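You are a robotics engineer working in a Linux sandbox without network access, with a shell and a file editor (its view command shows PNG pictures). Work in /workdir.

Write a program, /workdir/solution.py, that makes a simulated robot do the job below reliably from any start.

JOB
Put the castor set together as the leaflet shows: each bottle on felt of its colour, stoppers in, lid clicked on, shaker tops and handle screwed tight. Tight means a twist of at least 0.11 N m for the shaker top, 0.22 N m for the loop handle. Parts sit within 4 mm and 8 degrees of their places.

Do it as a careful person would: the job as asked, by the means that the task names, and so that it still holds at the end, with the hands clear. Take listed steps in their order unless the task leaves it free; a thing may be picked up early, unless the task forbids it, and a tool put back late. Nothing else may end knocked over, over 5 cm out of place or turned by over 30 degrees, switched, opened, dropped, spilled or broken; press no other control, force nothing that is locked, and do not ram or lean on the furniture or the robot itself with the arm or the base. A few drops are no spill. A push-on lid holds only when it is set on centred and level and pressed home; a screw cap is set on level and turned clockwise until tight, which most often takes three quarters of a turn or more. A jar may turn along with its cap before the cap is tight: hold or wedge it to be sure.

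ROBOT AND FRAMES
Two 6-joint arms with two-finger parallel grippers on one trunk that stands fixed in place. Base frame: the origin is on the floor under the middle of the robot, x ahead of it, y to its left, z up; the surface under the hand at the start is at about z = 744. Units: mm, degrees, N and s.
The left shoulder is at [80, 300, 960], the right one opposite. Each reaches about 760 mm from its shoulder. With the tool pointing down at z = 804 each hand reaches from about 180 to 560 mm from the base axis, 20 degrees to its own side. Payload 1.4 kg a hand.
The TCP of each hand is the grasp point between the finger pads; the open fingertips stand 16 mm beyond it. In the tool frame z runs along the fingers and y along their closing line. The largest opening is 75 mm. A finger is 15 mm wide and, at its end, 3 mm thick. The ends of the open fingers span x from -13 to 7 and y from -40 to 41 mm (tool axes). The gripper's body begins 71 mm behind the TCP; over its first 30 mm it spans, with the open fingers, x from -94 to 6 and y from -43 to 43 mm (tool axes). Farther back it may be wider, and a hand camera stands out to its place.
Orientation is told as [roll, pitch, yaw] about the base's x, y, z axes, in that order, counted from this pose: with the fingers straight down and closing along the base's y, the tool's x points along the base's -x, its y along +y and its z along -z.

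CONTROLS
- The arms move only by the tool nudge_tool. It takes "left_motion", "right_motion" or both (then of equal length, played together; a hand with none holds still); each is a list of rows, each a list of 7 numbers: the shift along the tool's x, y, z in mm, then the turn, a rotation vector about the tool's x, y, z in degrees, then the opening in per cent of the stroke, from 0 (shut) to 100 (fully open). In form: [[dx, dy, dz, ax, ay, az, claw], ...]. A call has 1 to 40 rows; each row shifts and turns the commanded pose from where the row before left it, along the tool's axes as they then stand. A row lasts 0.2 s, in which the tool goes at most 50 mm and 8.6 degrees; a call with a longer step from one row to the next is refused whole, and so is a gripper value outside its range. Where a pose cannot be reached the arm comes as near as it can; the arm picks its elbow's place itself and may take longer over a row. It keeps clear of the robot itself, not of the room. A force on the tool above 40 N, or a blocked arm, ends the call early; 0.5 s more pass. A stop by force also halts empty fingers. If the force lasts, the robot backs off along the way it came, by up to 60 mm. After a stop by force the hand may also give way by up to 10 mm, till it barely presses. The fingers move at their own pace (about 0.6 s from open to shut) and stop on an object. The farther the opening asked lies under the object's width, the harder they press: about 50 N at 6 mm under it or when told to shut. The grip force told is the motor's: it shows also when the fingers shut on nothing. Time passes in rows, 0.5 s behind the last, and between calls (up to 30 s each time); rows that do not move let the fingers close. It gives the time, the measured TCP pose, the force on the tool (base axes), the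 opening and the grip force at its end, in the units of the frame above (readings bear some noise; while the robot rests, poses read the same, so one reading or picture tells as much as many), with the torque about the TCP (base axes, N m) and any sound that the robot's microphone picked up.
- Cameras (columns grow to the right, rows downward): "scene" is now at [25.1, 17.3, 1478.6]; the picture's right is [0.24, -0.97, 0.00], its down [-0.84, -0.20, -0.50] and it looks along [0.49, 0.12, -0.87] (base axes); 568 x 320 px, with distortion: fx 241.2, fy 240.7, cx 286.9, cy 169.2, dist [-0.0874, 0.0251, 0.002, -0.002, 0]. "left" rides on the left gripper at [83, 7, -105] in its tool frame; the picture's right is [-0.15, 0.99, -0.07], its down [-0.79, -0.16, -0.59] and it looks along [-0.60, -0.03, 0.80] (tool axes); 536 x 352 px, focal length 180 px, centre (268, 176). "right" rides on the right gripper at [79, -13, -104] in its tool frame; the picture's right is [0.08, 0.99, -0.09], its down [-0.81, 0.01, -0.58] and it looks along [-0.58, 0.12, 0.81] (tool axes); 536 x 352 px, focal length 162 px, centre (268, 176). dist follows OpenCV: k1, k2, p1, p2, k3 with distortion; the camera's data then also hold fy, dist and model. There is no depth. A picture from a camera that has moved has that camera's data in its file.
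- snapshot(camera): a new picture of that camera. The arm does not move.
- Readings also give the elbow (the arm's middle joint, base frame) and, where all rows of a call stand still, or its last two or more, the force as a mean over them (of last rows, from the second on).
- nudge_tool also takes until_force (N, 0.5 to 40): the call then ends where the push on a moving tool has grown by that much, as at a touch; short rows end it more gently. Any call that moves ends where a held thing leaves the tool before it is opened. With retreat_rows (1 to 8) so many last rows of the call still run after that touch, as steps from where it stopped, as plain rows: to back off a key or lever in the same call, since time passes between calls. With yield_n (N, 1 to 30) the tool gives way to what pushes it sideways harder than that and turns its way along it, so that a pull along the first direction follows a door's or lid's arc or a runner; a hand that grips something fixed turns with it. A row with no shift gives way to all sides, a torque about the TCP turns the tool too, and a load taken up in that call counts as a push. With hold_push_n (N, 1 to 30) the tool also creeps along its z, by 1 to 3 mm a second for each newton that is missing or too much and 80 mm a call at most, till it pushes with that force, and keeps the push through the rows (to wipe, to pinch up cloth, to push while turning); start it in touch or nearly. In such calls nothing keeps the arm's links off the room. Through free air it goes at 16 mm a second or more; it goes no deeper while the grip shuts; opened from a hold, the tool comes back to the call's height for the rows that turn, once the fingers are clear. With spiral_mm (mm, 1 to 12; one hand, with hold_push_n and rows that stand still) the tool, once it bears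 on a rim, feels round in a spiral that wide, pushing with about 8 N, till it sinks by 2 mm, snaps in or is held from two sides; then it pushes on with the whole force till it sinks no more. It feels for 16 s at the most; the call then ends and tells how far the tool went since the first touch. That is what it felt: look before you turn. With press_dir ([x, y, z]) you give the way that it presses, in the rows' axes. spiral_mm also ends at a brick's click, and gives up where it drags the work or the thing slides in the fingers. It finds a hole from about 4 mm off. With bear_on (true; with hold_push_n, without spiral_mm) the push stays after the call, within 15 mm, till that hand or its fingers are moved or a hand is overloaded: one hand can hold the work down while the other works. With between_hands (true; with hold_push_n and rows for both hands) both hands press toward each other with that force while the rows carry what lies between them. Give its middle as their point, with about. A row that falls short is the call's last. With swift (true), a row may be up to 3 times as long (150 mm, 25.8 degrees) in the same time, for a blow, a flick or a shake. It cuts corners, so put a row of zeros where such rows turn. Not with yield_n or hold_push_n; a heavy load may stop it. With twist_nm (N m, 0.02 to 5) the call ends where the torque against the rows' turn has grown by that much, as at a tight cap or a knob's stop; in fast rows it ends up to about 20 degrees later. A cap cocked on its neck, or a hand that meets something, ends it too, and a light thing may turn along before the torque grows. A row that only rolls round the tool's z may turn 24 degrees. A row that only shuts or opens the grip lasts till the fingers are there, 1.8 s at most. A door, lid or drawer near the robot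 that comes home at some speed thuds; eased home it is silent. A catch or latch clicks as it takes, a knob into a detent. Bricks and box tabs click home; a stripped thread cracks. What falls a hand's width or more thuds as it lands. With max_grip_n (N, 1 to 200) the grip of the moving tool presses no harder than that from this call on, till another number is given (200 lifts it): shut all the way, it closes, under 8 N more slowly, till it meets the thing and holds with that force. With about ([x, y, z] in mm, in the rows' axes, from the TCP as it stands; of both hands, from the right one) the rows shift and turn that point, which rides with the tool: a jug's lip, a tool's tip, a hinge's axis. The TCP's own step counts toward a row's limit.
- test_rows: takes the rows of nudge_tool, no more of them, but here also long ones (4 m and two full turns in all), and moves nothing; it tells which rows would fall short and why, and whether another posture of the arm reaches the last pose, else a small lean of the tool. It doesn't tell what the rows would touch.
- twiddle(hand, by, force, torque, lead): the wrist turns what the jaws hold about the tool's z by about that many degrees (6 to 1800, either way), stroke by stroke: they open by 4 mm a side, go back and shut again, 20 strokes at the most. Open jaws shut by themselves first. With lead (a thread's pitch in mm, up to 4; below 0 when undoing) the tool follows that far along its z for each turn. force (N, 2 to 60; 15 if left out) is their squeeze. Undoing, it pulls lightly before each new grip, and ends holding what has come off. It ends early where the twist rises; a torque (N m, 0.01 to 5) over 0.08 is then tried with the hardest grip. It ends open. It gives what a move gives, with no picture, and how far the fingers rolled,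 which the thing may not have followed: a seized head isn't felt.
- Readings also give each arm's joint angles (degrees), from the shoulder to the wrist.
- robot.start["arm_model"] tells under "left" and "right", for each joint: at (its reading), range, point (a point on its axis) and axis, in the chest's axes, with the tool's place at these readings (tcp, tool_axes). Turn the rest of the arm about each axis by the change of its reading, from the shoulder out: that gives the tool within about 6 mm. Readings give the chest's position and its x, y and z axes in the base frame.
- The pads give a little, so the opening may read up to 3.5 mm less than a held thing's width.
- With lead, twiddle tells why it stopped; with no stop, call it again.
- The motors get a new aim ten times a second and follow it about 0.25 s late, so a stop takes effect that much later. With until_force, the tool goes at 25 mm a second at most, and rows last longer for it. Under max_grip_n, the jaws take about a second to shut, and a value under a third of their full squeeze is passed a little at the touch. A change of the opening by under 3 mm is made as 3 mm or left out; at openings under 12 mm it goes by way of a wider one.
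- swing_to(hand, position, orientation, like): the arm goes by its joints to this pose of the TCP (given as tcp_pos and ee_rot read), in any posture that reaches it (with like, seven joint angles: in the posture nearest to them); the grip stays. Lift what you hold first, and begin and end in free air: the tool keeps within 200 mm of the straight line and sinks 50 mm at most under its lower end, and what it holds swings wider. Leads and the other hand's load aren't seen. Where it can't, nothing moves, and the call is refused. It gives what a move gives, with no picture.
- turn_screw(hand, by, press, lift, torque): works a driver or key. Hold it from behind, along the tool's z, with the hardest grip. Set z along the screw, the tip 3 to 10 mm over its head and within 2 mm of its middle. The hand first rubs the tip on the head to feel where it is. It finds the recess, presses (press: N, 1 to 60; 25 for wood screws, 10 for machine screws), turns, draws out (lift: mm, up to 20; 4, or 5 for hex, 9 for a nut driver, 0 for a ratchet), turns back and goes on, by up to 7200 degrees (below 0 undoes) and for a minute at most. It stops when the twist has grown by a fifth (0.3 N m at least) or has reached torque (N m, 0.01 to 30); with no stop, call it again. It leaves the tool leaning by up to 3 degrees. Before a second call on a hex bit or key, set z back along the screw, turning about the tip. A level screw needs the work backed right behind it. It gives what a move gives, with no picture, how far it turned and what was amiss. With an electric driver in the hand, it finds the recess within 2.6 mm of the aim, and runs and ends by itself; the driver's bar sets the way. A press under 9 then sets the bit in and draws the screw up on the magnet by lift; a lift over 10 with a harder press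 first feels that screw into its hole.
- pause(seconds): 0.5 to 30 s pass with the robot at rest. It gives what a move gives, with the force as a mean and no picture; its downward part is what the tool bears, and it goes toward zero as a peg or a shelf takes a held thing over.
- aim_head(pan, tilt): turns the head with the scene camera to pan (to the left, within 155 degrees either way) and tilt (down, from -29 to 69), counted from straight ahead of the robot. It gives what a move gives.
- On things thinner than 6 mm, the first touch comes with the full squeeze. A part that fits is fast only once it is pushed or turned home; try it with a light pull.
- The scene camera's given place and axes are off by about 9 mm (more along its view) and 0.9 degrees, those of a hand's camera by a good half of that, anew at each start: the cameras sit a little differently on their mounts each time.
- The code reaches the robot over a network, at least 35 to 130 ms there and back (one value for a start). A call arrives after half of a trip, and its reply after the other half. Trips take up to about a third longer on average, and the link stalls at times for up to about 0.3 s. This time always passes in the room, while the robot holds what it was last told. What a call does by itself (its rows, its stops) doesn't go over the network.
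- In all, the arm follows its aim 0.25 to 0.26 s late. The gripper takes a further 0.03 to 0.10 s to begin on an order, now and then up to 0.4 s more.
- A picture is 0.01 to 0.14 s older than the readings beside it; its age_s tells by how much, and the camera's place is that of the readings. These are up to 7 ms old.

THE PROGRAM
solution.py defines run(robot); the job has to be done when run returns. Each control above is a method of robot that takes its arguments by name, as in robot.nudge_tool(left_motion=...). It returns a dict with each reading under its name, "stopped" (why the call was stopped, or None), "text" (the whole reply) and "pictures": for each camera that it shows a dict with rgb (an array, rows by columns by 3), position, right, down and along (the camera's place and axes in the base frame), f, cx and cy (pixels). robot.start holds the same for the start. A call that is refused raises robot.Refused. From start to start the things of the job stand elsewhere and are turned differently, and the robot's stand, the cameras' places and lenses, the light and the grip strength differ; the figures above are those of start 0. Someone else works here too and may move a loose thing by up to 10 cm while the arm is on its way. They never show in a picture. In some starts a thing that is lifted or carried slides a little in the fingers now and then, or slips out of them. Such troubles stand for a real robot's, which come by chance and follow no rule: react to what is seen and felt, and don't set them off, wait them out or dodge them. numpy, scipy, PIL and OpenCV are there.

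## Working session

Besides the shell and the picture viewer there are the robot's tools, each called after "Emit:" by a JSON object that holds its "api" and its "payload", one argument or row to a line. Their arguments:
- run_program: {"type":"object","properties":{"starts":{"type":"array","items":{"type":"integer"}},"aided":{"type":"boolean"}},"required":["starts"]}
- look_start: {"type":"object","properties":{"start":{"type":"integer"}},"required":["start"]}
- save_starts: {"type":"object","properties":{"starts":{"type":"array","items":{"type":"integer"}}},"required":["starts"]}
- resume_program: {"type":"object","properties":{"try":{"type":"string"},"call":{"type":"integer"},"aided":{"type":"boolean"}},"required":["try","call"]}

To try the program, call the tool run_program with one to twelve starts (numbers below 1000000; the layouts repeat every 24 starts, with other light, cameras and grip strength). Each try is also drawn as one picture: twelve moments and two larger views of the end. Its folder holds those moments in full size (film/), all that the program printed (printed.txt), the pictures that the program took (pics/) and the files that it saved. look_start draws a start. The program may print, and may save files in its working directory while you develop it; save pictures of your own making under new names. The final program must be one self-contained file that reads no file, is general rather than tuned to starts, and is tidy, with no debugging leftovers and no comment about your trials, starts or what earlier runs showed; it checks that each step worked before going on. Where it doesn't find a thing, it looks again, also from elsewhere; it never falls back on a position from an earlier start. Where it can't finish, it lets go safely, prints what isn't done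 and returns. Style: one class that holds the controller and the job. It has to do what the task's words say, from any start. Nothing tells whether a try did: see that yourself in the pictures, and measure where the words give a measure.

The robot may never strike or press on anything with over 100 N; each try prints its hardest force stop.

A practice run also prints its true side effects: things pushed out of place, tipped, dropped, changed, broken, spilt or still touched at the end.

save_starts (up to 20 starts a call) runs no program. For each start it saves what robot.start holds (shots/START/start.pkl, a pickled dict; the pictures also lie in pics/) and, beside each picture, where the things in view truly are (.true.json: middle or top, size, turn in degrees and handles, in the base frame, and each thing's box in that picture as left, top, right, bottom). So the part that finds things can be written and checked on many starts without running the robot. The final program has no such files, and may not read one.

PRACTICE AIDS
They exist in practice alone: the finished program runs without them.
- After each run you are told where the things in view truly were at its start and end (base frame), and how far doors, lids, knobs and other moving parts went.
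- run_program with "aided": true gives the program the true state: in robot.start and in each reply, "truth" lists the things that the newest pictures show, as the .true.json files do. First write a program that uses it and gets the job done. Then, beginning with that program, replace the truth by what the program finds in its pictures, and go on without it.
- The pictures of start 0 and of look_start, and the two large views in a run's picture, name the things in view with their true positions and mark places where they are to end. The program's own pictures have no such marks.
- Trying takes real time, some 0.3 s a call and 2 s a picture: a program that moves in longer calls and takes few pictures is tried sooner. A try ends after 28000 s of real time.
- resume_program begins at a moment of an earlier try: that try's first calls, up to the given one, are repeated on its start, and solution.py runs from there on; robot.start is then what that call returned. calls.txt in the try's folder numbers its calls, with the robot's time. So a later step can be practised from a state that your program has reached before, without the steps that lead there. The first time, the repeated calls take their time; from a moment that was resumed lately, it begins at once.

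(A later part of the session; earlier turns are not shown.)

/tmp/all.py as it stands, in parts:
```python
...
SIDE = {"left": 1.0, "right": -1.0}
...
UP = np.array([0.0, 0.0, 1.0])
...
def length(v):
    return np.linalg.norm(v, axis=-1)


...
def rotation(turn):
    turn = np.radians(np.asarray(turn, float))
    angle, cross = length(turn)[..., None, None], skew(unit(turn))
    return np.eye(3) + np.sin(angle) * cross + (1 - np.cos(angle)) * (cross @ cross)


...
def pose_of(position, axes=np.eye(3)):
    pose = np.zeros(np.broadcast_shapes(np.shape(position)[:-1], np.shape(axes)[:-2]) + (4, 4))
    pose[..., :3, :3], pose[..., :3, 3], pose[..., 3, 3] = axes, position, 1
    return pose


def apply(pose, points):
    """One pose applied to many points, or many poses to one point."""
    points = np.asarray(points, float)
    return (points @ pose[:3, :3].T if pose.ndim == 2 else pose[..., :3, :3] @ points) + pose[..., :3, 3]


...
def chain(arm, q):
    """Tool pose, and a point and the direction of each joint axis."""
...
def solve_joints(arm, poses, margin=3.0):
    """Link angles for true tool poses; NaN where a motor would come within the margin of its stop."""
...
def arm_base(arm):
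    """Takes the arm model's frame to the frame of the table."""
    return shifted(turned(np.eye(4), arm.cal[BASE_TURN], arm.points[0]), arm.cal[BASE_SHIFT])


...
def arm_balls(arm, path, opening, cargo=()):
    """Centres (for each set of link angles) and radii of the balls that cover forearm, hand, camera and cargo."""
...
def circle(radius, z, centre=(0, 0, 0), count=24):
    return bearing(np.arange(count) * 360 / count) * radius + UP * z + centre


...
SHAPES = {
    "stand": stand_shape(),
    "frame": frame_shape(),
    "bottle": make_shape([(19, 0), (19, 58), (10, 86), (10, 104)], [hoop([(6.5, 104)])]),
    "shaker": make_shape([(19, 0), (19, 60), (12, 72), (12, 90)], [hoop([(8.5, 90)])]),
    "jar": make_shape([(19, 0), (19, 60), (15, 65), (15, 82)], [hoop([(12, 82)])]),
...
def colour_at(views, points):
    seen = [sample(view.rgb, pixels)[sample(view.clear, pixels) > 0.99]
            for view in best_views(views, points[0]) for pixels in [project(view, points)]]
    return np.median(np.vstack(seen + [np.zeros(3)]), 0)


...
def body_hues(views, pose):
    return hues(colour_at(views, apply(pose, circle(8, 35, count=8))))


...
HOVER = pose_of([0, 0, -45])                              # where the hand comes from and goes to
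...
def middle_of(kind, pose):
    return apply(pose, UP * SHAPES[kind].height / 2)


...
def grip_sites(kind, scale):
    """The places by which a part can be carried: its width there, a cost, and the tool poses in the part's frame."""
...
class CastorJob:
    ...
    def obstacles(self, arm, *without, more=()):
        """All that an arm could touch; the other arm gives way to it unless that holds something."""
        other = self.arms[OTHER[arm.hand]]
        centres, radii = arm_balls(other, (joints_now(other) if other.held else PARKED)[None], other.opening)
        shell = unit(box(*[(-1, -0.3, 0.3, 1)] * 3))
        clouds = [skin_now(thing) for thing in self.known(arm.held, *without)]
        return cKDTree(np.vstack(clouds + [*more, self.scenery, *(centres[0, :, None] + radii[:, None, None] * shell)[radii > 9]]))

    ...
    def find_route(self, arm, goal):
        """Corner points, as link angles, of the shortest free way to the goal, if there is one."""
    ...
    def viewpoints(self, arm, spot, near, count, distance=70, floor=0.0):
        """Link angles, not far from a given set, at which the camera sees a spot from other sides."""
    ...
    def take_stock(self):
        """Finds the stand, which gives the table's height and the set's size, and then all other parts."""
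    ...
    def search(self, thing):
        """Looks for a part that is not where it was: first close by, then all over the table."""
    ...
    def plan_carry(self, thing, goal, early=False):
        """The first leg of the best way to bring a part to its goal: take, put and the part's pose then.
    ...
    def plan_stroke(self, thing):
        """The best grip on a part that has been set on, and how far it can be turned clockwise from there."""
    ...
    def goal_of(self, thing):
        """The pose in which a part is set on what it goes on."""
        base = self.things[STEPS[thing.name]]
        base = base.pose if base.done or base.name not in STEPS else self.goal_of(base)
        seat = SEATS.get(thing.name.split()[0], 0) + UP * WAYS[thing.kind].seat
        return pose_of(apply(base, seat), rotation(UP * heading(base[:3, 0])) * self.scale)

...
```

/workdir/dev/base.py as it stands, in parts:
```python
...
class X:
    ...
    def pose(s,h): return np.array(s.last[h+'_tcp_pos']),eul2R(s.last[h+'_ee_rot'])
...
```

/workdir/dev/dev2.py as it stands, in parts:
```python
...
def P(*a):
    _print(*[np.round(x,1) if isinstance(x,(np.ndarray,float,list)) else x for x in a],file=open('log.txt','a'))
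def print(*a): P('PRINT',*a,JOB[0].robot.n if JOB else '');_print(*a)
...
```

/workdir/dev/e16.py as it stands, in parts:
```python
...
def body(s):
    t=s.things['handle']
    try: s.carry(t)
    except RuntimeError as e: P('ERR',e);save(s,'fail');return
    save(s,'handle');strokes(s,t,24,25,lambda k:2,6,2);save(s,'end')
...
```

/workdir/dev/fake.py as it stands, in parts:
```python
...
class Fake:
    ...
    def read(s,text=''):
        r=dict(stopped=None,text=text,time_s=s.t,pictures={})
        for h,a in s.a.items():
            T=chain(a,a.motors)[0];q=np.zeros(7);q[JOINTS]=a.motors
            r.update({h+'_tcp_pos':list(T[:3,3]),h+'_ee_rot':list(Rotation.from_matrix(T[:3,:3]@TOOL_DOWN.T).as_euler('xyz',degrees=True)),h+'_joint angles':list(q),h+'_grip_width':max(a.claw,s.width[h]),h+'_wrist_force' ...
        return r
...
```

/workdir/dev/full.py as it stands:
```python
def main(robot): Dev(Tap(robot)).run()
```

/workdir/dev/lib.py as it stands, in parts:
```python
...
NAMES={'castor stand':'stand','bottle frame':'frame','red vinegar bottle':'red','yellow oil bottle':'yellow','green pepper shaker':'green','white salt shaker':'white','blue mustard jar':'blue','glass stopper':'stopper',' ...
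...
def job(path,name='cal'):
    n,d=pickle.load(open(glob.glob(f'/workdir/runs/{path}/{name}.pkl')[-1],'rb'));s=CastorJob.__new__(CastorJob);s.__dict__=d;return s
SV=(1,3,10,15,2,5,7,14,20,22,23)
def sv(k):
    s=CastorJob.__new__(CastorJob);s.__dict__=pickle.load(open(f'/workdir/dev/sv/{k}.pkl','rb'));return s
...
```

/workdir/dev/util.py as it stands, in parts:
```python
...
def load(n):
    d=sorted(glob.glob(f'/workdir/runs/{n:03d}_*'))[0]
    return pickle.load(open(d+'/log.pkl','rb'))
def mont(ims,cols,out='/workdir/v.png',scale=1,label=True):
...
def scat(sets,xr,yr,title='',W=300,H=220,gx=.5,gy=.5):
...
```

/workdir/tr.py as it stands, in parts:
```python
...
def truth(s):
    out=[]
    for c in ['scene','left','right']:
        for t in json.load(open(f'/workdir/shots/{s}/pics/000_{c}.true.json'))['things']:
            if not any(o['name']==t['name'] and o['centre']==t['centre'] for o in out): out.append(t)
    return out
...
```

```bash
cd /workdir/dev && export OPENBLAS_NUM_THREADS=1 && cat > a41.py <<'E'
from lib import *
import re
D=pickle.load(open('/tmp/body.pkl','rb'));B=[]
for a,p,t in D:
    m=re.search(r'\(row (\d+): ([^;]*)',t)
    if m and 'body' in m[2]:
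        i=int(m[1])-1;q=(p[i]+p[i-1])/2;T,P,_=chain(a,q);B.append(np.r_[SIDE[a.hand],i,q,P[2]*[1,SIDE[a.hand],1],P[3]*[1,SIDE[a.hand],1],T[:3,3]*[1,SIDE[a.hand],1]])
    elif m: print(m[2])
B=np.array(B);print(len(B),len(D))
np.set_printoptions(precision=0)
print(B[np.argsort(B[:,2])][:60:3])
L=B[:,0]>0
mont([scat([(B[L,j],B[L,2]),(B[~L,j],B[~L,2])],r,(55,100),n,400,300,20,5) for j,r,n in((3,(-20,100),'q0 vs q1'),(6,(0,180),'q0 vs q4'),(12,(-300,200),'q0 vs wrist y'))],3)
E
python3 a41.py
```

```text
the arm would meet the other arm
the arm would meet the other arm
the arm would meet the other arm
the arm would meet the other arm
the arm would meet the other arm
the arm would meet the other arm
the arm would meet the other arm
the arm would meet the other arm
the arm would meet the other arm
the arm would meet the other arm
the arm would meet the other arm
the arm would meet the other arm
the arm would meet the other arm
the arm would meet the other arm
the arm would meet the other arm
the arm would meet the other arm
the arm would meet the other arm
the arm would meet the other arm
the arm would meet the other arm
the arm would meet the other arm
the arm would meet the other arm
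the arm would meet the other arm
the arm would meet the other arm
the arm would meet the other arm
the arm would meet the other arm
the arm would meet the other arm
the arm would meet the other arm
the arm would meet the other arm
the arm would meet the other arm
the arm would meet the other arm
the arm would meet the other arm
the arm would meet the other arm
the arm would meet the other arm
the arm would meet the other arm
the arm would meet the other arm
the arm would meet the other arm
the arm would meet the other arm
the arm would meet the other arm
the arm would meet the other arm
the arm would meet the other arm
the arm would meet the other arm
the arm would meet the other arm
the arm would meet the other arm
the arm would meet the other arm
the arm would meet the other arm
the arm would meet the other arm
the arm would meet the other arm
the arm would meet the other arm
the arm would meet the other arm
the arm would meet the other arm
the arm would meet the other arm
the arm would meet the other arm
the arm would meet the other arm
the arm would meet the other arm
the arm would meet the other arm
the arm would meet the other arm
the arm would meet the other arm
the arm would meet the other arm
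the arm would meet the other arm
the arm would meet the other arm
the arm would meet the other arm
the arm would meet the other arm
the arm would meet the other arm
the arm would meet the other arm
the arm would meet the other arm
the arm would meet the other arm
the arm would meet the other arm
the arm would meet the other arm
the arm would meet the other arm
the arm would meet the other arm
the arm would meet the other arm
the arm would meet the other arm
the arm would meet the other arm
the arm would meet the other arm
the arm would meet the other arm
the arm would meet the other arm
the arm would meet the other arm
the arm would meet the other arm
the arm would meet the other arm
the arm would meet the other arm
the arm would meet the other arm
the arm would meet the other arm
the arm would meet the other arm
the arm would meet the other arm
the arm would meet the other arm
the arm would meet the other arm
the arm would meet the other arm
the arm would meet the other arm
the arm would meet the other arm
the arm would meet the other arm
the arm would meet the other arm
the arm would meet the other arm
the arm would meet the other arm
the arm would meet the other arm
the arm would meet the other arm
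the arm would meet the other arm
the arm would meet the other arm
the arm would meet the other arm
the arm would meet the other arm
the arm would meet the other arm
the arm would meet the other arm
426 540
[[   1.   12.   31.   -9.  156.    6.  129.   52.   42.  311. 1221.  200.  215. 1049.  308.  241.  836.]
 [   1.   17.   44.   -2.  155.   -2.  142.   55.   68.  292. 1224.  186.  179. 1032.  316.  204.  839.]
 [  -1.   18.   46.    1.  160.  -31.   91.    2.   78.  281. 1224.  171.  184. 1011.  278.   72.  822.]
 [  -1.   20.   51.   12.  148.  -14.   68.  -28.  107.  241. 1218.  195.  131. 1009.  225.   25.  792.]
 [  -1.   21.   54.    8.  139.    0.  109.   26.   94.  253. 1221.  203.  105. 1049.  288.   47.  828.]
 [   1.   21.   54.   13.  139.   -4.  124.   42.  108.  235. 1217.  207.   99. 1030.  319.   64.  819.]
 [  -1.   21.   54.   49.  109.  -30.   18.  -35.  190.  123. 1133.  277.    4.  929.  212. -162.  808.]
 [  -1.   22.   56.   10.  138.   -5.  102.   16.   96.  246. 1220.  197.   95. 1044.  278.   15.  829.]
 [  -1.   22.   56.   28.  133.  -32.   42.  -30.  139.  182. 1194.  216.   66.  984.  200. -106.  829.]
 [   1.   22.   56.   25.  118.   35.  114.   85.  133.  190. 1199.  242.   27. 1040.  268.   39.  797.]
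 [   1.   22.   56.   15.  140.   -2.   83.  -11.  108.  228. 1215.  197.   95. 1020.  229.   27.  787.]
 [  -1.   23.   59.   23.  127.  -12.   53.  -33.  123.  196. 1203.  214.   46. 1022.  208. -100.  834.]
 [  -1.   23.   59.   27.  113.   36.   81.  -67.  133.  180. 1195.  237.    8. 1044.  250.   16.  799.]
 [   1.   23.   59.   24.  117.   46.  100.  -55.  126.  191. 1201.  230.   20. 1048.  256.   99.  821.]
 [  -1.   23.   59.   47.  137.  -71.  141.   18.  170.  118. 1140.  193.   81.  892.  378.    7.  781.]
 [   1.   24.   61.   26.  112.   41.   88.  -50.  126.  180. 1197.  225.   -2. 1053.  238.   35.  811.]
 [   1.   24.   61.   29.  124.  -10.  119.   33.  132.  169. 1190.  211.   24.  999.  315.  -43.  792.]
 [   1.   24.   61.   50.  117.  -71.   39.   -4.  166.  106. 1131.  222.    5.  907.  194. -210.  845.]
 [   1.   24.   61.   18.  129.    2.  135.   48.  108.  213. 1212.  197.   50. 1041.  323.   17.  844.]
 [  -1.   25.   64.   42.   98.   67.  102.  -24.  147.  124. 1156.  237.  -59. 1007.  222.   90.  817.]]
```

View /workdir/v.png

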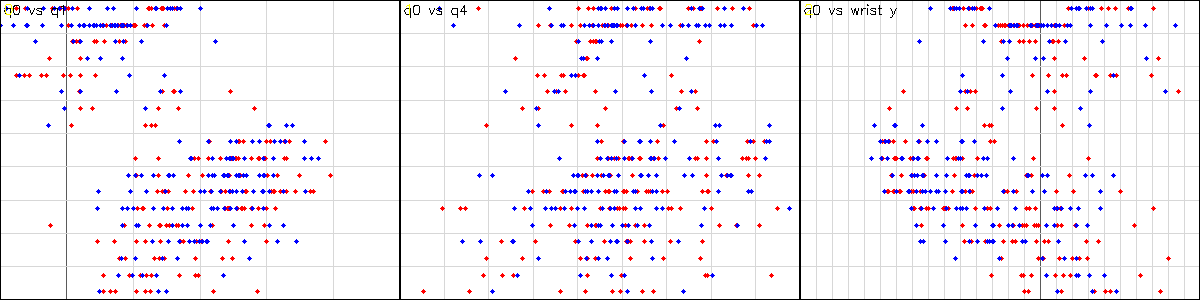

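```bash
cd /workdir/dev && export OPENBLAS_NUM_THREADS=1 && cat > a42.py <<'E'
from lib import *
import re
from scipy.optimize import least_squares
D=pickle.load(open('/tmp/body.pkl','rb'));B=[];O=[]
def pts(a,q):
    T,P,_=chain(a,q);return np.vstack([P[1:],apply(T,[[-44,0,-71],[0,0,-71],[0,0,0]]),apply(T,a.mount[:3,3])])*[1,SIDE[a.hand],1]
Q=[]
for a,p,t in D:
    m=re.search(r'\(row (\d+): ([^;]*)',t)
    if m:
        i=int(m[1])-1;(B if 'body' in m[2] else O).append(pts(a,(p[i]+p[i-1])/2))
        if 'body' in m[2]: Q.append((a,(p[i]+p[i-1])/2))
B=np.array(B);O=np.array(O);np.set_printoptions(precision=0)
print(apply(inverse(a.tool),a.points[3:]))
names='sh el P3 P4 P5 fl ax tcp cam'.split()
mont([scat([(B[:,j,0],B[:,j,2]),(O[:,j,0],O[:,j,2])],(-100,400),(700,1300),names[j],300,300,50,50) for j in range(1,9)],4)
E
python3 a42.py
```

```text
[[ -44.    0. -240.]
 [ -84.    0. -166.]
 [ -44.    0. -131.]]
```

View /workdir/v.png

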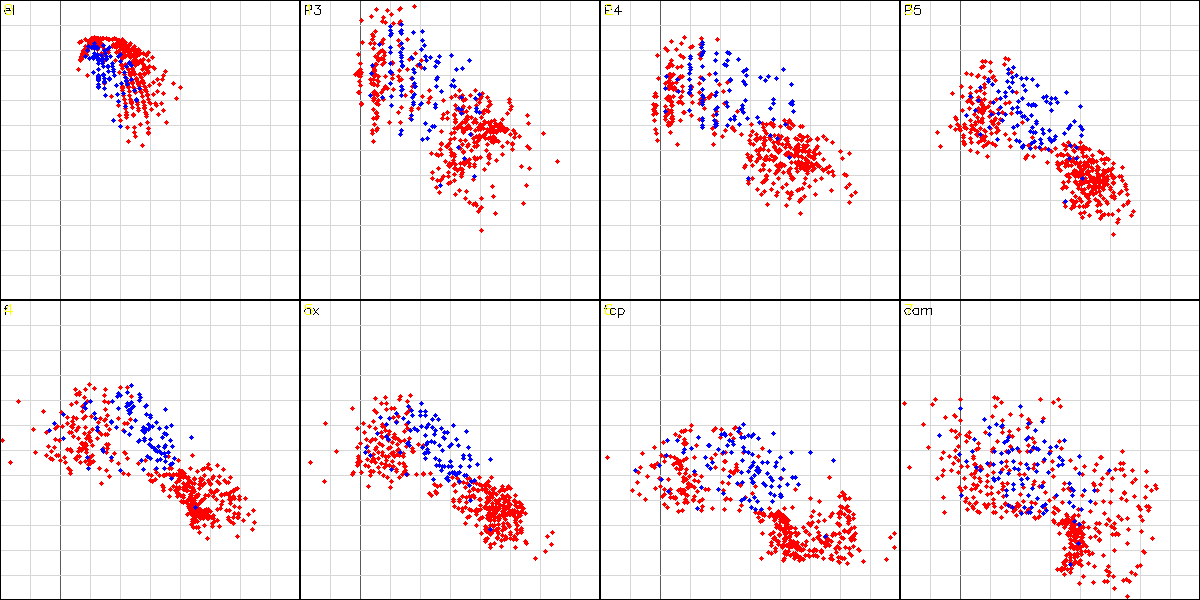

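```bash
cd /workdir/dev && export OPENBLAS_NUM_THREADS=1 && cat >> a42.py <<'E'
BB=[arm_balls(a,q[None],75) for a,q in Q]
inv=[inverse(arm_base(a)) for a,q in Q]
for X,Z in((145,905),(160,880),(170,880),(170,890),(180,890)):
    g=[];w=[]
    for (c,r),I in zip(BB,inv):
        c=apply(I,c[0]);d=np.hypot(np.maximum(c[:,0]-X,0),np.maximum(c[:,2]-Z,0))-r;g.append(d.min());w.append(d.argmin()-len(d))
    g=np.array(g);k=B[:,2,0]>75;print(X,Z,np.percentile(g[k],[0,5,25,50,75,95,99,100]))
w=np.array(w)
for x in np.unique(w[k]): print(x,(w[k]==x).sum(),np.percentile(g[k][w[k]==x],[10,50,90]),end=';')
print()
print('other arm: P3 x, tcp', O[np.argsort(-O[:,7,0])[:8]][:,[2,7]].reshape(-1,6))
E
python3 a42.py
```

```text
[[ -44.    0. -240.]
 [ -84.    0. -166.]
 [ -44.    0. -131.]]
145 905 [-45. -21. -10.   4.  14.  25.  41. 126.]
160 880 [-32. -21. -11.  -4.   2.  13.  66. 151.]
170 880 [-37. -21. -18. -11.  -5.   4.  66. 151.]
170 890 [-44. -29. -20. -11.  -6.   3.  56. 141.]
180 890 [-50. -31. -21. -17.  -9.  -2.  56. 141.]
-103 9 [-21. -16. -11.];-101 6 [-18. -15. -13.];-98 2 [-23. -19. -15.];-97 12 [-23. -19. -14.];-95 22 [-24. -20. -13.];-93 15 [-37. -31. -24.];-92 7 [ 1. 18. 99.];-91 2 [29. 31. 33.];-86 2 [-2. -2. -2.];-85 1 [-2. -2. -2.];-70 2 [-4. -4. -4.];-64 1 [-4. -4. -4.];-62 6 [-6. -6. -6.];-61 1 [-6. -6. -6.];-59 1 [-6. -6. -6.];-56 1 [-5. -5. -5.];-54 14 [-7. -7. -6.];-53 7 [-7. -7. -7.];-52 1 [-7. -7. -7.];-51 1 [-7. -7. -7.];-48 1 [-6. -6. -6.];-47 1 [-7. -7. -7.];-46 3 [-9. -9. -9.];-45 1 [-9. -9. -9.];-43 2 [-9. -9. -8.];-37 2 [-9. -9. -9.];-36 3 [-11. -11. -11.];-35 3 [-11. -11. -10.];-33 1 [-11. -11. -11.];-29 1 [-11. -11. -11.];-28 1 [-9. -9. -9.];-27 1 [-11. -11. -11.];-26 1 [-11. -11. -11.];-25 1 [-8. -8. -8.];-24 8 [-12. -12. -12.];-23 8 [-12. -12. -12.];-22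 2 [-12. -12. -12.];-17 2 [-12. -12. -12.];-16 2 [-12. -12. -12.];-13 1 [-12. -12. -12.];-12 3 [-11.  -8.  -7.];-11 4 [-12. -12.  -8.];-6 122 [-21. -21. -10.];-5 1 [-50. -50. -50.];-4 10 [-43. -39. -30.];-3 1 [-30. -30. -30.];
other arm: P3 x, tcp [[ 116. -213. 1039.  289. -294.  979.]
 [ 135. -187.  928.  276. -336.  827.]
 [  91. -169. 1133.  251. -184.  995.]
 [  89. -149. 1091.  231. -211.  930.]
 [  70. -141. 1040.  226. -249.  946.]
 [  69. -137. 1039.  221. -259.  946.]
 [  70. -166. 1122.  219. -262.  996.]
 [  92. -189. 1128.  213. -179.  932.]]
```

```bash
cd /workdir/dev && export OPENBLAS_NUM_THREADS=1 && cat >> a42.py <<'E'
for i in np.nonzero(k&(g>3))[0]: print(int(g[i]),Q[i][1],B[i,[2,5,7,8]].ravel())
E
python3 a42.py | tail -8
cat > a43.py <<'E'
from lib import *
def check(s,k):
    out=[]
    for t in s.things.values():
        if t.pose is None: out.append('NONE '+t.name);continue
        m=middle_of(t.kind,t.pose);d=min(length(m[:2]-x['centre'][:2]) for x in truth(k) if NAMES.get(x['name'])==t.name.split()[0])
        if d>12: out.append('OFF %s %d'%(t.name,d))
    return out
def load(x):
    return (job(x,'sv'),int(x.split('start')[1])) if '_' in x else (sv(int(x)),int(x))
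if __name__=='__main__':
  for x in sys.argv[1:]:
    s,k=load(x);n=[]
    for t in s.things.values(): t.pose=None;t.done=False;t.shape=SHAPES[t.kind]
    def tour(*a): raise StopIteration
    s.tour=tour;t0=time.time()
    try: s.take_stock()
    except StopIteration: pass
    print(x,round(time.time()-t0),check(s,k),flush=True)
E
cat /workdir/tr.py; python3 a43.py 033_start5 033_start16 033_start4 & python3 a43.py 033_start6 033_start8 033_start11; wait
```

```text
14 [84. 28. 83. 66. 93. 50.] [ 103.  -90. 1165.  108.  -99.  996.   75.  -78.  922.   11.  -22. 1018.]
29 [ 86.  15.  97.  63.  70. -70.] [  82.  -37. 1182.   50.  -56. 1019.   64.  -48.  937.  170.  -20. 1004.]
61 [ 81.   1. 113.  35.  39. -52.] [ 102.   28. 1178.   39.  -50. 1063.    8.  -68.  987.  123.   -0.  971.]
33 [ 81.  -6. 122.  41.  62. -47.] [  97.   62. 1169.   62.   -6. 1023.   58.  -10.  940.  154.   68.  977.]
18 [ 86.  -1. 132. -11.  47. -21.] [  75.   63. 1109.   19.  -65. 1036.  -15. -101.  969.   79.  -21.  933.]
70 [ 86.   4. 100.  69. 113.  73.] [  79.   10. 1221.  118.   -6. 1060.  107.   -3.  978.   -8.   25. 1038.]
18 [ 86.   4. 114.  42.  67. -47.] [  78.   19. 1161.   44.  -39. 1009.   45.  -37.  925.  139.   43.  976.]
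140 [ 84.   4.  85.  80.  62. -67.] [  91.   18. 1287.   50.  -16. 1132.   52.  -14. 1048.  165.   36. 1100.]
import json,glob,pickle,numpy as np
def truth(s):
    out=[]
    for c in ['scene','left','right']:
        for t in json.load(open(f'/workdir/shots/{s}/pics/000_{c}.true.json'))['things']:
            if not any(o['name']==t['name'] and o['centre']==t['centre'] for o in out): out.append(t)
    return out
if __name__=='__main__':
  names=['castor stand','bottle frame','loop handle','stopper holder','glass stopper']
  for n in names:
    print(n)
    for s in range(28 if n!='loop handle' else 40):
        print(s,' | '.join(f"{list(map(int,t['centre']))} {list(map(int,t['size']))} y{t['yaw']:.0f} t{t['tilt']} {list(map(int,t['foot_top_z']))}" for t in truth(s) if t['name']==n).replace(', ',','))
033_start6 81 []
033_start5 95 ['OFF yellow bottle 241', 'NONE white shaker']
033_start8 80 []
033_start16 89 ['NONE stopper 2']
033_start11 86 []
033_start4 88 []
```

```bash
cd /workdir/dev && export OPENBLAS_NUM_THREADS=1 && cat > a44.py <<'E'
import lib
from a43 import *
import cProfile,pstats
s,k=load(sys.argv[1])
def tour(*a): raise StopIteration
s.tour=tour
_r=lib.refine
def refine(V,kind,pose,o,*a):
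    f=_r(V,kind,pose,o,*a);m=middle_of(kind,f.pose);x=min(truth(k),key=lambda x:length(m[:2]-x['centre'][:2]));d=length(m[:2]-x['centre'][:2])
    if kind in sys.argv[2:]: print(kind,m.round(),int(f.score*100),f.count,f.step[:3].round(1),x['name'],int(d),{a:round(float(b),2) for a,b in body_hues(V,pose).items()} if kind in('bottle','shaker','jar') else '',colour_at(V, apply(pose, circle(8, 35, count=8))))
    return f
lib.refine=refine
p=cProfile.Profile();p.enable()
try: s.take_stock()
except StopIteration: pass
p.disable()
if k==5: pstats.Stats(p).sort_stats('tottime').print_stats(7)
for v in s.views: v.edges={}
pickle.dump(s.__dict__,open(f'/tmp/s{k}.pkl','wb'))
E
python3 a44.py 033_start5 bottle shaker jar > /tmp/o1 & python3 a44.py 033_start16 holder stopper >/tmp/o2; wait; cut -c1-170 /tmp/o1 /tmp/o2 | grep .
```

```text
shaker [579. 484. 780.] 42 1998 [ 0.1 -1.3 -0.9] green pepper shaker 1 {'yellow': -0.68, 'red': -0.79, 'blue': -0.81, 'green': 0.79, 'white': -0.41} [21.  54.  17.5]
bottle [350. 149. 789.] 40 2317 [-0.7  0.1  0.7] white salt shaker 1 {'yellow': 0.18, 'red': -0.01, 'blue': -0.28, 'green': 0.01, 'white': 0.12} [162. 147. 120.]
bottle [414. 321. 786.] 34 2186 [-0.1  1.2 -2.2] red vinegar bottle 1 {'yellow': -0.81, 'red': 0.87, 'blue': -1.03, 'green': -0.87, 'white': -0.63} [75. 21. 19.]
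bottle [575. 242. 787.] 34 2016 [ 1.8 -0.2 -1.7] yellow oil bottle 1 {'yellow': 0.88, 'red': 0.12, 'blue': -1.22, 'green': -0.12, 'white': -0.82} [73. 56. 13.]
jar [512. 264. 776.] 40 2084 [ 2.4  0.8 -0.5] blue mustard jar 1 {'yellow': -0.66, 'red': -0.58, 'blue': 0.4, 'green': -0.3, 'white': -0.08} [24. 27. 46.]
         14359623 function calls (14359576 primitive calls) in 97.773 seconds
   Ordered by: internal time
   List reduced from 321 to 7 due to restriction <7>
   ncalls  tottime  percall  cumtime  percall filename:lineno(function)
    34611   20.632    0.001   20.632    0.001 {remap}
    22818   16.569    0.001   41.978    0.002 /tmp/all.py:771(agreement)
   966197    8.139    0.000    8.139    0.000 {method 'reduce' of 'numpy.ufunc' objects}
   195810    6.473    0.000    6.527    0.000 /tmp/all.py:404(project)
    10731    4.891    0.000   30.183    0.003 /tmp/all.py:734(outline)
      259    3.607    0.014   58.556    0.226 /tmp/all.py:883(scan)
    75931    2.772    0.000   12.754    0.000 /tmp/all.py:704(hull_of)
holder [579. -88. 749.] 67 2347 [-2.8  2.8  0.6] stopper holder 1  [121.  85.  48.]
holder [575. -67. 749.] 47 2306 [-1.1 -0.   0.7] stopper holder 22  [121.  88.  50.]
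holder [563.  -3. 749.] 44 2404 [-1.3  0.6  0.6] stopper holder 86  [112.  80.  50.]
holder [ 593. -153.  748.] 33 2542 [-4.   4.  -0.3] glass stopper 29  [150. 108.  65.]
holder [ 584. -115.  749.] 32 2368 [-0.7  0.5  0.4] stopper holder 26  [141. 102.  57.]
stopper [563. -15. 770.] 3 796 [-1.9 -1.4 -0.8] stopper holder 75  [80. 51. 39.]
stopper [563. -15. 770.] 3 796 [-1.9 -1.4 -0.8] stopper holder 75  [80. 51. 39.]
stopper [577. -80. 772.] 3 1004 [ 0.3 -2.2  1. ] stopper holder 9  [116.  83.  47.]
stopper [577. -80. 772.] 3 1004 [ 0.3 -2.2  1. ] stopper holder 9  [116.  83.  47.]
stopper [587. 291. 753.] 7 941 [-4.  4. -4.] mustard lid 7  [74. 52. 45.]
stopper [587. 291. 753.] 7 941 [-4.  4. -4.] mustard lid 7  [74. 52. 45.]
stopper [338. 504. 755.] 20 883 [-1.   1.  -2.5] shaker top 7  [114. 100.  94.]
stopper [338. 504. 755.] 20 883 [-1.   1.  -2.5] shaker top 7  [114. 100.  94.]
stopper [411. 550. 755.] 14 812 [-3.2  1.7 -2. ] shaker top 4  [71.5 50.5 44.5]
stopper [411. 550. 755.] 14 812 [-3.2  1.7 -2. ] shaker top 4  [71.5 50.5 44.5]
stopper [ 824. -262.  761.] -1 600 [2.5 0.4 4. ] loop handle 264  [56.5 36.  20. ]
stopper [ 824. -262.  761.] -1 600 [2.5 0.4 4. ] loop handle 264  [56.5 36.  20. ]
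stopper [616. 196. 757.] 3 886 [-1.7 -1.  -0.9] glass stopper 14  [75. 53. 46.]
stopper [616. 196. 757.] 3 886 [-1.7 -1.  -0.9] glass stopper 14  [75. 53. 46.]
stopper [603. 194. 757.] 32 927 [-0.4  0.3 -0. ] glass stopper 1  [94. 81. 71.]
stopper [603. 194. 757.] 32 927 [-0.4  0.3 -0. ] glass stopper 1  [94. 81. 71.]
stopper [407. 547. 756.] 15 830 [-0.7 -0.7 -1.5] shaker top 7  [81.  61.5 56. ]
stopper [407. 547. 756.] 15 830 [-0.7 -0.7 -1.5] shaker top 7  [81.  61.5 56. ]
stopper [581. 287. 756.] 11 964 [ 2.   0.4 -1.8] mustard lid 11  [121. 105.  99.]
stopper [581. 287. 756.] 11 964 [ 2.   0.4 -1.8] mustard lid 11  [121. 105.  99.]
stopper [422. 480. 754.] 7 409 [-1.3 -2.2 -3.1] white salt shaker 32  [63. 45. 39.]
stopper [422. 480. 754.] 7 409 [-1.3 -2.2 -3.1] white salt shaker 32  [63. 45. 39.]
stopper [343. 506. 755.] 20 858 [-2.1 -0.2 -2.6] shaker top 2  [80. 56. 49.]
stopper [343. 506. 755.] 20 858 [-2.1 -0.2 -2.6] shaker top 2  [80. 56. 49.]
stopper [691.   3. 756.] -4 882 [-1.9  1.1 -1.6] loop handle 47  [137. 125. 103.]
stopper [691.   3. 756.] -4 882 [-1.9  1.1 -1.6] loop handle 47  [137. 125. 103.]
```

```bash
cd /workdir && for k in 5 9 15 16; do echo $k $(grep '  press' runs/032_start$k/log.txt | grep -o '\[[^]]*\]' | tr -s ' '); done; grep -v '^  ' runs/032_start15/log.txt | awk '/TOP 1/,0' | cut -c1-150;  grep -A1 -E 'stroke.* (2[0-9]|[3-9][0-9]) [0-9 ]*rel' runs/032_start15/log.txt | grep -E 'o[0-9]+ [0-9 ]*(2[0-9]|[3-9][0-9])' | cut -c1-120; tail -15 runs/032_start15/log.txt | cut -c1-120; grep -h MOVED runs/032_*/log.txt
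```

```text
5 [ 0.3 -0.1 0.2] [-0. 0.3 -0.5] [ 0.4 0.1 -0.4] [0. 0.3 0.7] [ 0.4 0.3 -1.1] [1.8 1.5 5.2] [ 0.4 -0.4 -1.1] [ 0.4 0.1 -0.2] [-0.5 0.1 -0. ] [ 1.2 -0.1 0.8] [-0.2 -0.2 -0.3] [-0.4 -0.1 0.3] [ 0.6 0.3 -0.3]
9 [0.3 0.8 1.9] [ 1. -0.1 2.4] [ 0.1 -0.3 -0.9] [ 0.7 -1.1 0.3] [ 0.7 -0.3 0.5] [-0.1 0.5 -0.2] [ 0.4 0.8 -1.7] [-0. -0. -0.2] [1.2 0.6 0.3] [-3. 1.7 -0.5] [ 0. -0.5 0.2]
15 [-0.3 -0. 0.1] [0.2 0.5 0.6] [ 0.3 0.4 -0.3] [0.5 0.2 0.6] [-0.2 0.4 -2.5] [ 0. 0.1 -0.1] [-1.5 1.6 1.1] [-0.1 0.4 -0.3] [ 0.4 -0.1 -0.1] [ 0.2 -0.2 0. ] [0.1 0.4 0.1] [ 0. -0.2 0.1] [-0.2 0.1 -0.2] [-1.7 -0.4 -0.6] [ 0.1 0.2 -1.3] [-1.3 1.2 1. ] [1.3 1.7 0.1]
16 [ 0.2 -0.6 -0.5] [-0.3 0.6 -0.6] [-0.1 -0. 0.3] [-0.3 -0.5 -0.7] [-0.2 0.7 0.2] [ 0.3 -0.3 -0.6] [ 0.1 0.5 -0.8]
# TOP 1 c458 t 972
 plan left 30 30 28.7 cost 5.9 5.0
# TOP 2 c683 t 1432
 plan left 20 20 28.7 cost 5.7 4.7
# LID c895 t 1864
 plan left 44 44 35.1 cost 7.1 5.6
LOST 937 lid 2 [2.4 2.5 3. ] 17 24 e-t [ 4.1 -3.8 -1.3] t26 y-36
PRINT Trying again: the lid is not where it was. 937
# LID c937 t 1936
FOUND lid e-t [ 1.9 -2.4 -1.5] t26 y-36 947
!! 983 heard: snap
# HANDLE c989 t 2018
 plan right -30 60 20.3 cost 12.5 5.6
MOVED [-0.2 -0.9 -0.2] [-3. -0. -3.] 1002 18.4 e-t [ 2.4 -1.7 -0.1] t92 y-30
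MOVED [-0.2  1.   0.1] [ 2. -0.  2.] 1009 18.2 e-t [-1.3 -0.2 -0.5] t1 y119
LOST 1398 handle 5 [ 0.9 -2.5 -2.   0.   0.  -0.3] 23 0 e-t [-0.1 -1.3 -1.2] t0 y-150
PRINT The castor set is assembled. 1399
  stroke 680 l 31 105 15 o26 25 24 22 25 32 28 32 34 rel 105 e-t [ 2.4 -0.4 -0.6] t1 y-118
  stroke 853 l 30 128 15 o28 6 11 12 8 20 22 24 rel 0 e-t [ 1.6 -0.  -0.2] t0 y-60
  stroke 873 l 30 128 15 o28 23 24 25 23 15 23 24 27 25 23 rel -9 e-t [ 1.6 -0.  -0.7] t0 y173
  stroke 892 l 30 128 18 o28 23 25 26 30 28 27 rel -9 e-t [ 1.6  1.  -1.1] t0 y100
  stroke 1384 r 60 90 2 o5 11 14 13 41 53 rel -16 e-t [-1.   1.3  0.7] t0 y-150
  => [-0.8 -0.1 -5.8] e-t [-1.   1.3  0.7] t0 y-150
  fit 1398 stand 5 [-1.  -1.8  0.7  0.   0.  -1.7] 49 0 e-t [ 0.5 -0.3 -0.2] t0 y-134
  fit 1398 frame 5 [ 0.4 -2.6 -1.6  0.   0.  -1.5] 31 0 e-t [-4.7 -0.2  0.6] t0 y82
  fit 1398 yellow bottle 5 [ 1.7  0.5 -2.8] 41 0 e-t [-0.7  0.  -2.7] t0 y-152
  fit 1398 red bottle 5 [ 0.1  1.2 -2.2] 42 0 e-t [ 0.7  0.7 -3.1] t0 y-169
  fit 1398 blue jar 5 [-0.9 -4.6  0.6] 35 0 e-t [0.4 1.  0. ] t0 y44
  fit 1398 white shaker 5 [-1.9 -1.5  1.5] 30 0 e-t [0.4 0.9 1. ] t0 y134
  fit 1398 green shaker 5 [ 1.5 -0.9  2.9] 35 0 e-t [-0.1  0.9  1.9] t0 y106
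  fit 1398 stopper 1 5 [ 1.4 -0.9 -0.1] 30 0 e-t [-0.8 -0.6  0.1] t0 y25
  fit 1398 stopper 2 5 [-1.1 -0.5 -0.8] 27 0 e-t [-0.  -0.4 -0.4] t0 y65
  fit 1398 top 1 5 [-3.5 -2.4  0. ] 39 0 e-t [-0.1 -1.8 -0.6] t0 y-121
  fit 1398 top 2 5 [-1.2 -4.2  0.2] 37 0 e-t [-0.6 -1.3 -0.9] t0 y98
  fit 1398 lid 5 [-1.8 -0.7  0.9] 38 0 e-t [ 0.4  1.5 -0.8] t0 y-52
LOST 1398 handle 5 [ 0.9 -2.5 -2.   0.   0.  -0.3] 23 0 e-t [-0.1 -1.3 -1.2] t0 y-150
PRINT The castor set is assembled. 1399
MOVED [-0.2 -0.9 -0.2] [-3. -0. -3.] 1002 18.4 e-t [ 2.4 -1.7 -0.1] t92 y-30
MOVED [-0.2  1.   0.1] [ 2. -0.  2.] 1009 18.2 e-t [-1.3 -0.2 -0.5] t1 y119
MOVED [-4.3  1.2  1.5] [-0. -1.  0.] 175 21.9 e-t [ 1.4 -2.3  0.3] t1 y-132
MOVED [17.5 -1.9  3.1] [ 0. 12.  3.] 944 50.8 e-t [-1.2 -5.4  1.2] t83 y-159
MOVED [-0.  -0.2  0.1] [-6.  0. -5.] 969 21.6 e-t [-2.6 -1.5  0.6] t92 y135
MOVED [-0.   0.3  0.5] [ 2. -0.  2.] 976 21.6 e-t [ 0.5 -2.  -2. ] t1 y83
MOVED [-1.7  0.8  1.2] [-0. -9.  0.] 840 32.3 e-t [0.5 0.5 2.3] t1 y27
MOVED [ 0.6  0.2 -1.3] [-0. -0.  0.] 520 30.8 e-t [-1.3  2.1  6. ] t1 y28
```

```bash
cd /workdir/dev && export OPENBLAS_NUM_THREADS=1 && cat > a45.py <<'E'
from a43 import *
import lib
for x in [str(k) for k in SV]+['033_start%d'%k for k in(4,5,6,8,11,16)]:
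    s,k=load(x);T={NAMES.get(t['name']):t for t in truth(k)};sc=(T['yellow']['foot_top_z'][1]-T['yellow']['foot_top_z'][0])/104;o=[]
    for c in('white','yellow','blue','green','red'):
        p=pose_of([*T[c]['centre'][:2],T[c]['foot_top_z'][0]],np.eye(3)*sc);h=body_hues(s.views,p);r=max((n for n in h if n!=c),key=h.get);o.append('%.2f/%s%.2f'%(h[c],r[0],h[r]))
    H=T['holder'];f=[refine(s.views,'holder',pose_of([*H['centre'][:2],H['foot_top_z'][0]],rotation(UP*(H['yaw']+d))*sc),[],7).score for d in(0,90,180,270)] if 0 else ''
    print(x,*o,f)
E
python3 a45.py
```

```text
Traceback (most recent call last):
  File "/workdir/dev/a45.py", line 7, in <module>
    H=T['holder'];f=[refine(s.views,'holder',pose_of([*H['centre'][:2],H['foot_top_z'][0]],rotation(UP*(H['yaw']+d))*sc),[],7).score for d in(0,90,180,270)] if 0 else ''
      ~^^^^^^^^^^
KeyError: 'holder'
```

```bash
cd /workdir/dev && export OPENBLAS_NUM_THREADS=1 && sed -i "/H=T\['holder'\]/d; s/print(x,\*o,f)/print(x,*o)/; s/^from a43 import \*/from a43 import */" a45.py && python3 - <<'E'
import re
s=open('a45.py').read()
s=s.replace("for c in('white','yellow','blue','green','red'):","for c in[c for c in('white','yellow','blue','green','red') if c in T]:").replace("sc=(T['yellow']['foot_top_z'][1]-T['yellow']['foot_top_z'][0])/104","sc=1")
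open('a45.py','w').write(s)
E
python3 a45.py; awk '/^# LID c895/,/^# HANDLE/' ../runs/032_start15/log.txt | cut -c1-250
```

```text
1 0.32/g0.02 0.97/r0.15 0.53/w-0.24 0.68/w-0.34 1.05/w-0.94
3 0.37/g0.09 1.02/r0.08 0.33/w0.00 0.70/w-0.25 0.77/w-0.50
10 0.30/g0.06 0.78/r0.07 0.40/w-0.18 0.76/w-0.32 0.65/w-0.35
15 0.32/g0.09 1.09/r0.03 0.30/w0.03 0.83/w-0.38 0.83/y-0.64
2 0.38/g0.10 0.97/r0.09 0.54/w-0.28 0.85/w-0.35 1.04/w-0.84
5 0.21/y0.09 0.74/r0.13 0.39/w-0.01 0.81/w-0.37 0.87/w-0.65
7 0.36/g0.12 1.00/g0.04 0.39/w-0.16 0.85/w-0.40 0.76/y-0.59
14 0.26/g0.10 1.11/r0.01 0.53/w-0.24 0.47/w-0.13 0.78/y-0.48
20 0.18/y0.08 1.29/r0.11 0.37/w-0.01 0.71/w-0.35 0.96/y-0.75
22 0.34/g0.06 0.98/r0.09 0.44/w-0.12 0.56/w-0.15 0.80/w-0.57
23 0.36/g0.07 0.82/r0.15 0.41/w-0.05 0.68/w-0.39 0.72/w-0.70
033_start4 0.30/g0.02 0.82/r0.13 0.64/w-0.27 0.63/w-0.37 0.80/w-0.64
033_start5 0.19/y0.11 0.80/r0.12 0.44/w-0.12 0.82/w-0.39 0.88/w-0.68
033_start6 0.09/y0.09 0.86/r0.13 0.30/w0.03 0.73/y-0.43 0.86/y-0.45
033_start8 0.27/y0.03 0.72/r0.14 0.44/w-0.06 0.63/w-0.32 0.89/w-0.59
033_start11 0.26/y0.04 0.73/r0.07 0.50/w-0.16 0.81/w-0.38 0.73/w-0.45
033_start16 0.31/g0.03 0.51/r0.04 0.47/w-0.10 0.74/w-0.29 0.73/w-0.56
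# LID c895 t 1864
 plan left 44 44 35.1 cost 7.1 5.6
  fit 901 lid 3 [ 2.7  0.8 -1.2] 41 44 e-t [ 2.   0.7 -1. ] t0 y-14
  held 909 34.4 e-t [ 1.   0.2 -0.8] t1 y-14
  held 915 34.2 e-t [ 2.5  0.3 -1.1] t0 y-39
  fit 915 blue jar 3 [0.5 2.  0.2] 43 55 e-t [ 0.3  2.6 -0.6] t0 y41
  press 930 [-0.2  0.1 -0.2] 1,-0,8.9:5 1,-1,9.0:8 1,-1,9.0:12 1,-2,9.0:15 2,-2,10.1:17 1,-1,8.5:21 1,-1,9.1:20 1,-2,7.7:23 0,-3,6.2:24 0,-3,5.4:22 0,-3,4.4:27 -0,-3,4.3:26 34.4
LOST 937 lid 2 [2.4 2.5 3. ] 17 24 e-t [ 4.1 -3.8 -1.3] t26 y-36
PRINT Trying again: the lid is not where it was. 937
# LID c937 t 1936
  fit 947 stand 5 [ 1.8  0.1 -1.7  0.   0.   0.9] 40 0 e-t [ 0.5  0.6 -0.9] t0 y-132
  fit 947 lid 5 [0.1 3.9 2.8] 27 0 e-t [ 1.9 -2.4 -1.5] t26 y-36
FOUND lid e-t [ 1.9 -2.4 -1.5] t26 y-36 947
  press 964 [-1.7 -0.4 -0.6] 0,-1,2.8:4 -0,-1,2.7:8 1,-1,2.5:15 1,-1,2.5:15 0,-0,2.0:18 0,-1,2.4:20 -1,-1,3.5:26 -2,-0,-2.2:26 -2,-0,-2.3:28 -2,-0,-2.1:30 -2,-1,-2.4:33 10.6
  fit 970 lid 2 [ 0.7 -5.1 -0.8] 42 22 e-t [ 0.6 -0.6 -0.3] t0 y-50
!! 983 heard: snap
  press 983 [ 0.1  0.2 -1.3] 0,-0,2.0:6 0,-1,1.9:10 0,-1,2.0:10 1,-2,2.2:14 1,-2,2.0:16 0,-2,1.2:21 0,-2,1.0:21 0,-3,2.4:23 10.4
  fit 989 lid 2 [ 0.6 -0.2 -2.4] 44 25 e-t [ 1.2 -0.8 -1.7] t0 y-51
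  => [ 0.9 -3.4 -0.6] e-t [ 1.2 -0.8 -1.7] t0 y-51
# HANDLE c989 t 2018
```

```bash
cd /workdir/dev && export OPENBLAS_NUM_THREADS=1 && cat smoke.py scene.py; cat > t.py <<'E'
from lib import *
import cProfile,pstats
s=job('032_start3','c448');t=s.things['top 1'];a=s.arms['left']
def T(n,f):
    t0=time.process_time();r=f();print(n,round(time.process_time()-t0,2));return r
T('sites',lambda:grip_sites('top',s.scale))
r=T('plan',lambda:s.plan_carry(t,s.goal_of(t)))
q=solve_joints(a,r[0].tool@HOVER)
T('obst',lambda:s.obstacles(a));print(s.obstacles(a).n)
v=T('view',lambda:s.viewpoints(a,t.pose[:3,3],q,2))
T('route',lambda:s.find_route(a,q))
s=job('032_start3','c700');s.things['top 2'].pose=s.goal_of(s.things['top 2'])
T('stroke',lambda:s.plan_stroke(s.things['top 2']))
s=job('032_start3','c929');t=s.things['handle']
T('planh',lambda:s.plan_carry(t,s.goal_of(t)));t.pose=s.goal_of(t)
T('strokeh',lambda:s.plan_stroke(t))
E
python3 t.py; nproc; env | grep -i thread; lscpu | grep -E 'Thread|Model name'
```

```text
from scene import *
import lib
os.makedirs('/tmp/sm',exist_ok=True);os.chdir('/tmp/sm');open('log.txt','w')
exec(open('/workdir/dev/harness.py').read()+open('/workdir/dev/dev2.py').read()+open(f'/workdir/dev/full.py').read(),lib.__dict__)
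k=int(sys.argv[1]);D=lib.Dev;R=np.random.default_rng(k);pl=float(sys.argv[2])
def survey(s):
    r=s.robot;s.__dict__.update(scene(k).__dict__);s.robot=r
    for a in s.arms.values(): s.tour(a,2,s.table_spots(30),[])
D.survey=survey;D.take_stock=lambda s:0
lib.fit_shape=lambda v,sh,pose,*a,**k:Record(pose=pose,step=np.zeros(7),score=.5,count=100)
lib.support=lambda *a:.5 if R.uniform()>pl else .01
def hook(n,f): o=getattr(D,n);setattr(D,n,lambda *a,**k:f(o,*a,**k))
def grasp(o,s,arm,t,T,w,*a): s.robot.r.width[arm.hand]=w;return o(s,arm,t,T,w,*a)
c=itertools.count()
def probe(o,s,arm,T,d,F): o(s,arm,T,d,F);s.sounds+='heard: snap'*(R.uniform()>.5);return d*(next(c)%2==0) if arm.held.kind in THREADS else 0
def press(o,s,a,T,F): r=o(s,a,T,F);s.sounds+='heard: snap'*(F>25);return r
hook('grasp',grasp);hook('probe',probe);hook('press',press);hook('start_thread',lambda o,*a:o(*a) or True);hook('stroke',lambda o,*a:o(*a)+(R.uniform()>.5))
t0=time.time();F=Fake(k);lib.main(F);print('real',time.time()-t0,'sim',F.t,'calls',F.n)
from fake import *
def scene(k):
    s=CastorJob(Fake(k));T=truth(k);st=T[0];s.scale=st['size'][0]/180;s.table=st['foot_top_z'][0]
    if os.path.exists(f'/workdir/dev/sv/d{k}.pkl'):
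        d=pickle.load(open(f'/workdir/dev/sv/d{k}.pkl','rb'));s.leaflet,s.back,s.scenery=d['leaflet'],d['back'],d['scenery']
    else:
        d=None;foot=vec(max(760,st['centre'][0]+230),st['centre'][1],s.table);s.leaflet=foot+box((-230,230),(-10,315),(-4,0))@np.array([[0,1,0],[.4,0,.92],[-.92,0,.4]]);s.back=vec(-1,0,0,30-foot[0]);s.scenery=np.vstack([s.scenery,skin_of([s.leaflet],5)])
    for t in T:
        n=NAMES.get(t['name']);c=[x for x in s.things.values() if x.name.split()[0]==n and x.pose is None]
        if not c: continue
        x=c[0];x.pose=pose_of([*t['centre'][:2],t['foot_top_z'][0]],rotation(UP*(t['yaw']+dict(stand=54,frame=-18).get(n,0)))*s.scale)
        if n=='handle':
            R=rotation(UP*t['yaw'])@rotation([t['tilt'],0,0])*s.scale;x.pose=pose_of(t['centre']-R@UP*69,R)
            if d: x.pose=shifted(d['things']['handle'].pose,t['centre']-apply(d['things']['handle'].pose,UP*69))
    return s
def tilt(P): return round(np.degrees(np.arctan2(-P[2,0],-P[2,2])))
def upto(k,name):
    s=scene(k)
    for n in STEPS:
        if n==name: return s
        s.things[n].pose=s.goal_of(s.things[n]);s.things[n].done=True
        if 'top' in n: s.things[n].pose[2,3]-=5.3*s.scale
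def plan(s,mark=None):
    im=np.full((380,560,3),255,np.uint8)
    def dots(P,c):
        u=np.c_[(620-P[:,1])/2,(820-P[:,0])/2].astype(int);u=u[(u>=0).all(1)&(u<[560,380]).all(1)];im[u[:,1],u[:,0]]=c
    dots(s.scenery,(150,150,150))
    for t in s.known(): dots(skin_now(t),(255,0,0) if t.name==mark else (0,0,255) if t.shape.height>60 else (0,140,0))
    return im
sites 0.01
plan 1.53
obst 0.02
46929
view 0.09
route 0.77
stroke 0.52
planh 15.42
strokeh 1.41
2
OPENBLAS_NUM_THREADS=1bash: lscpu: command not found
```

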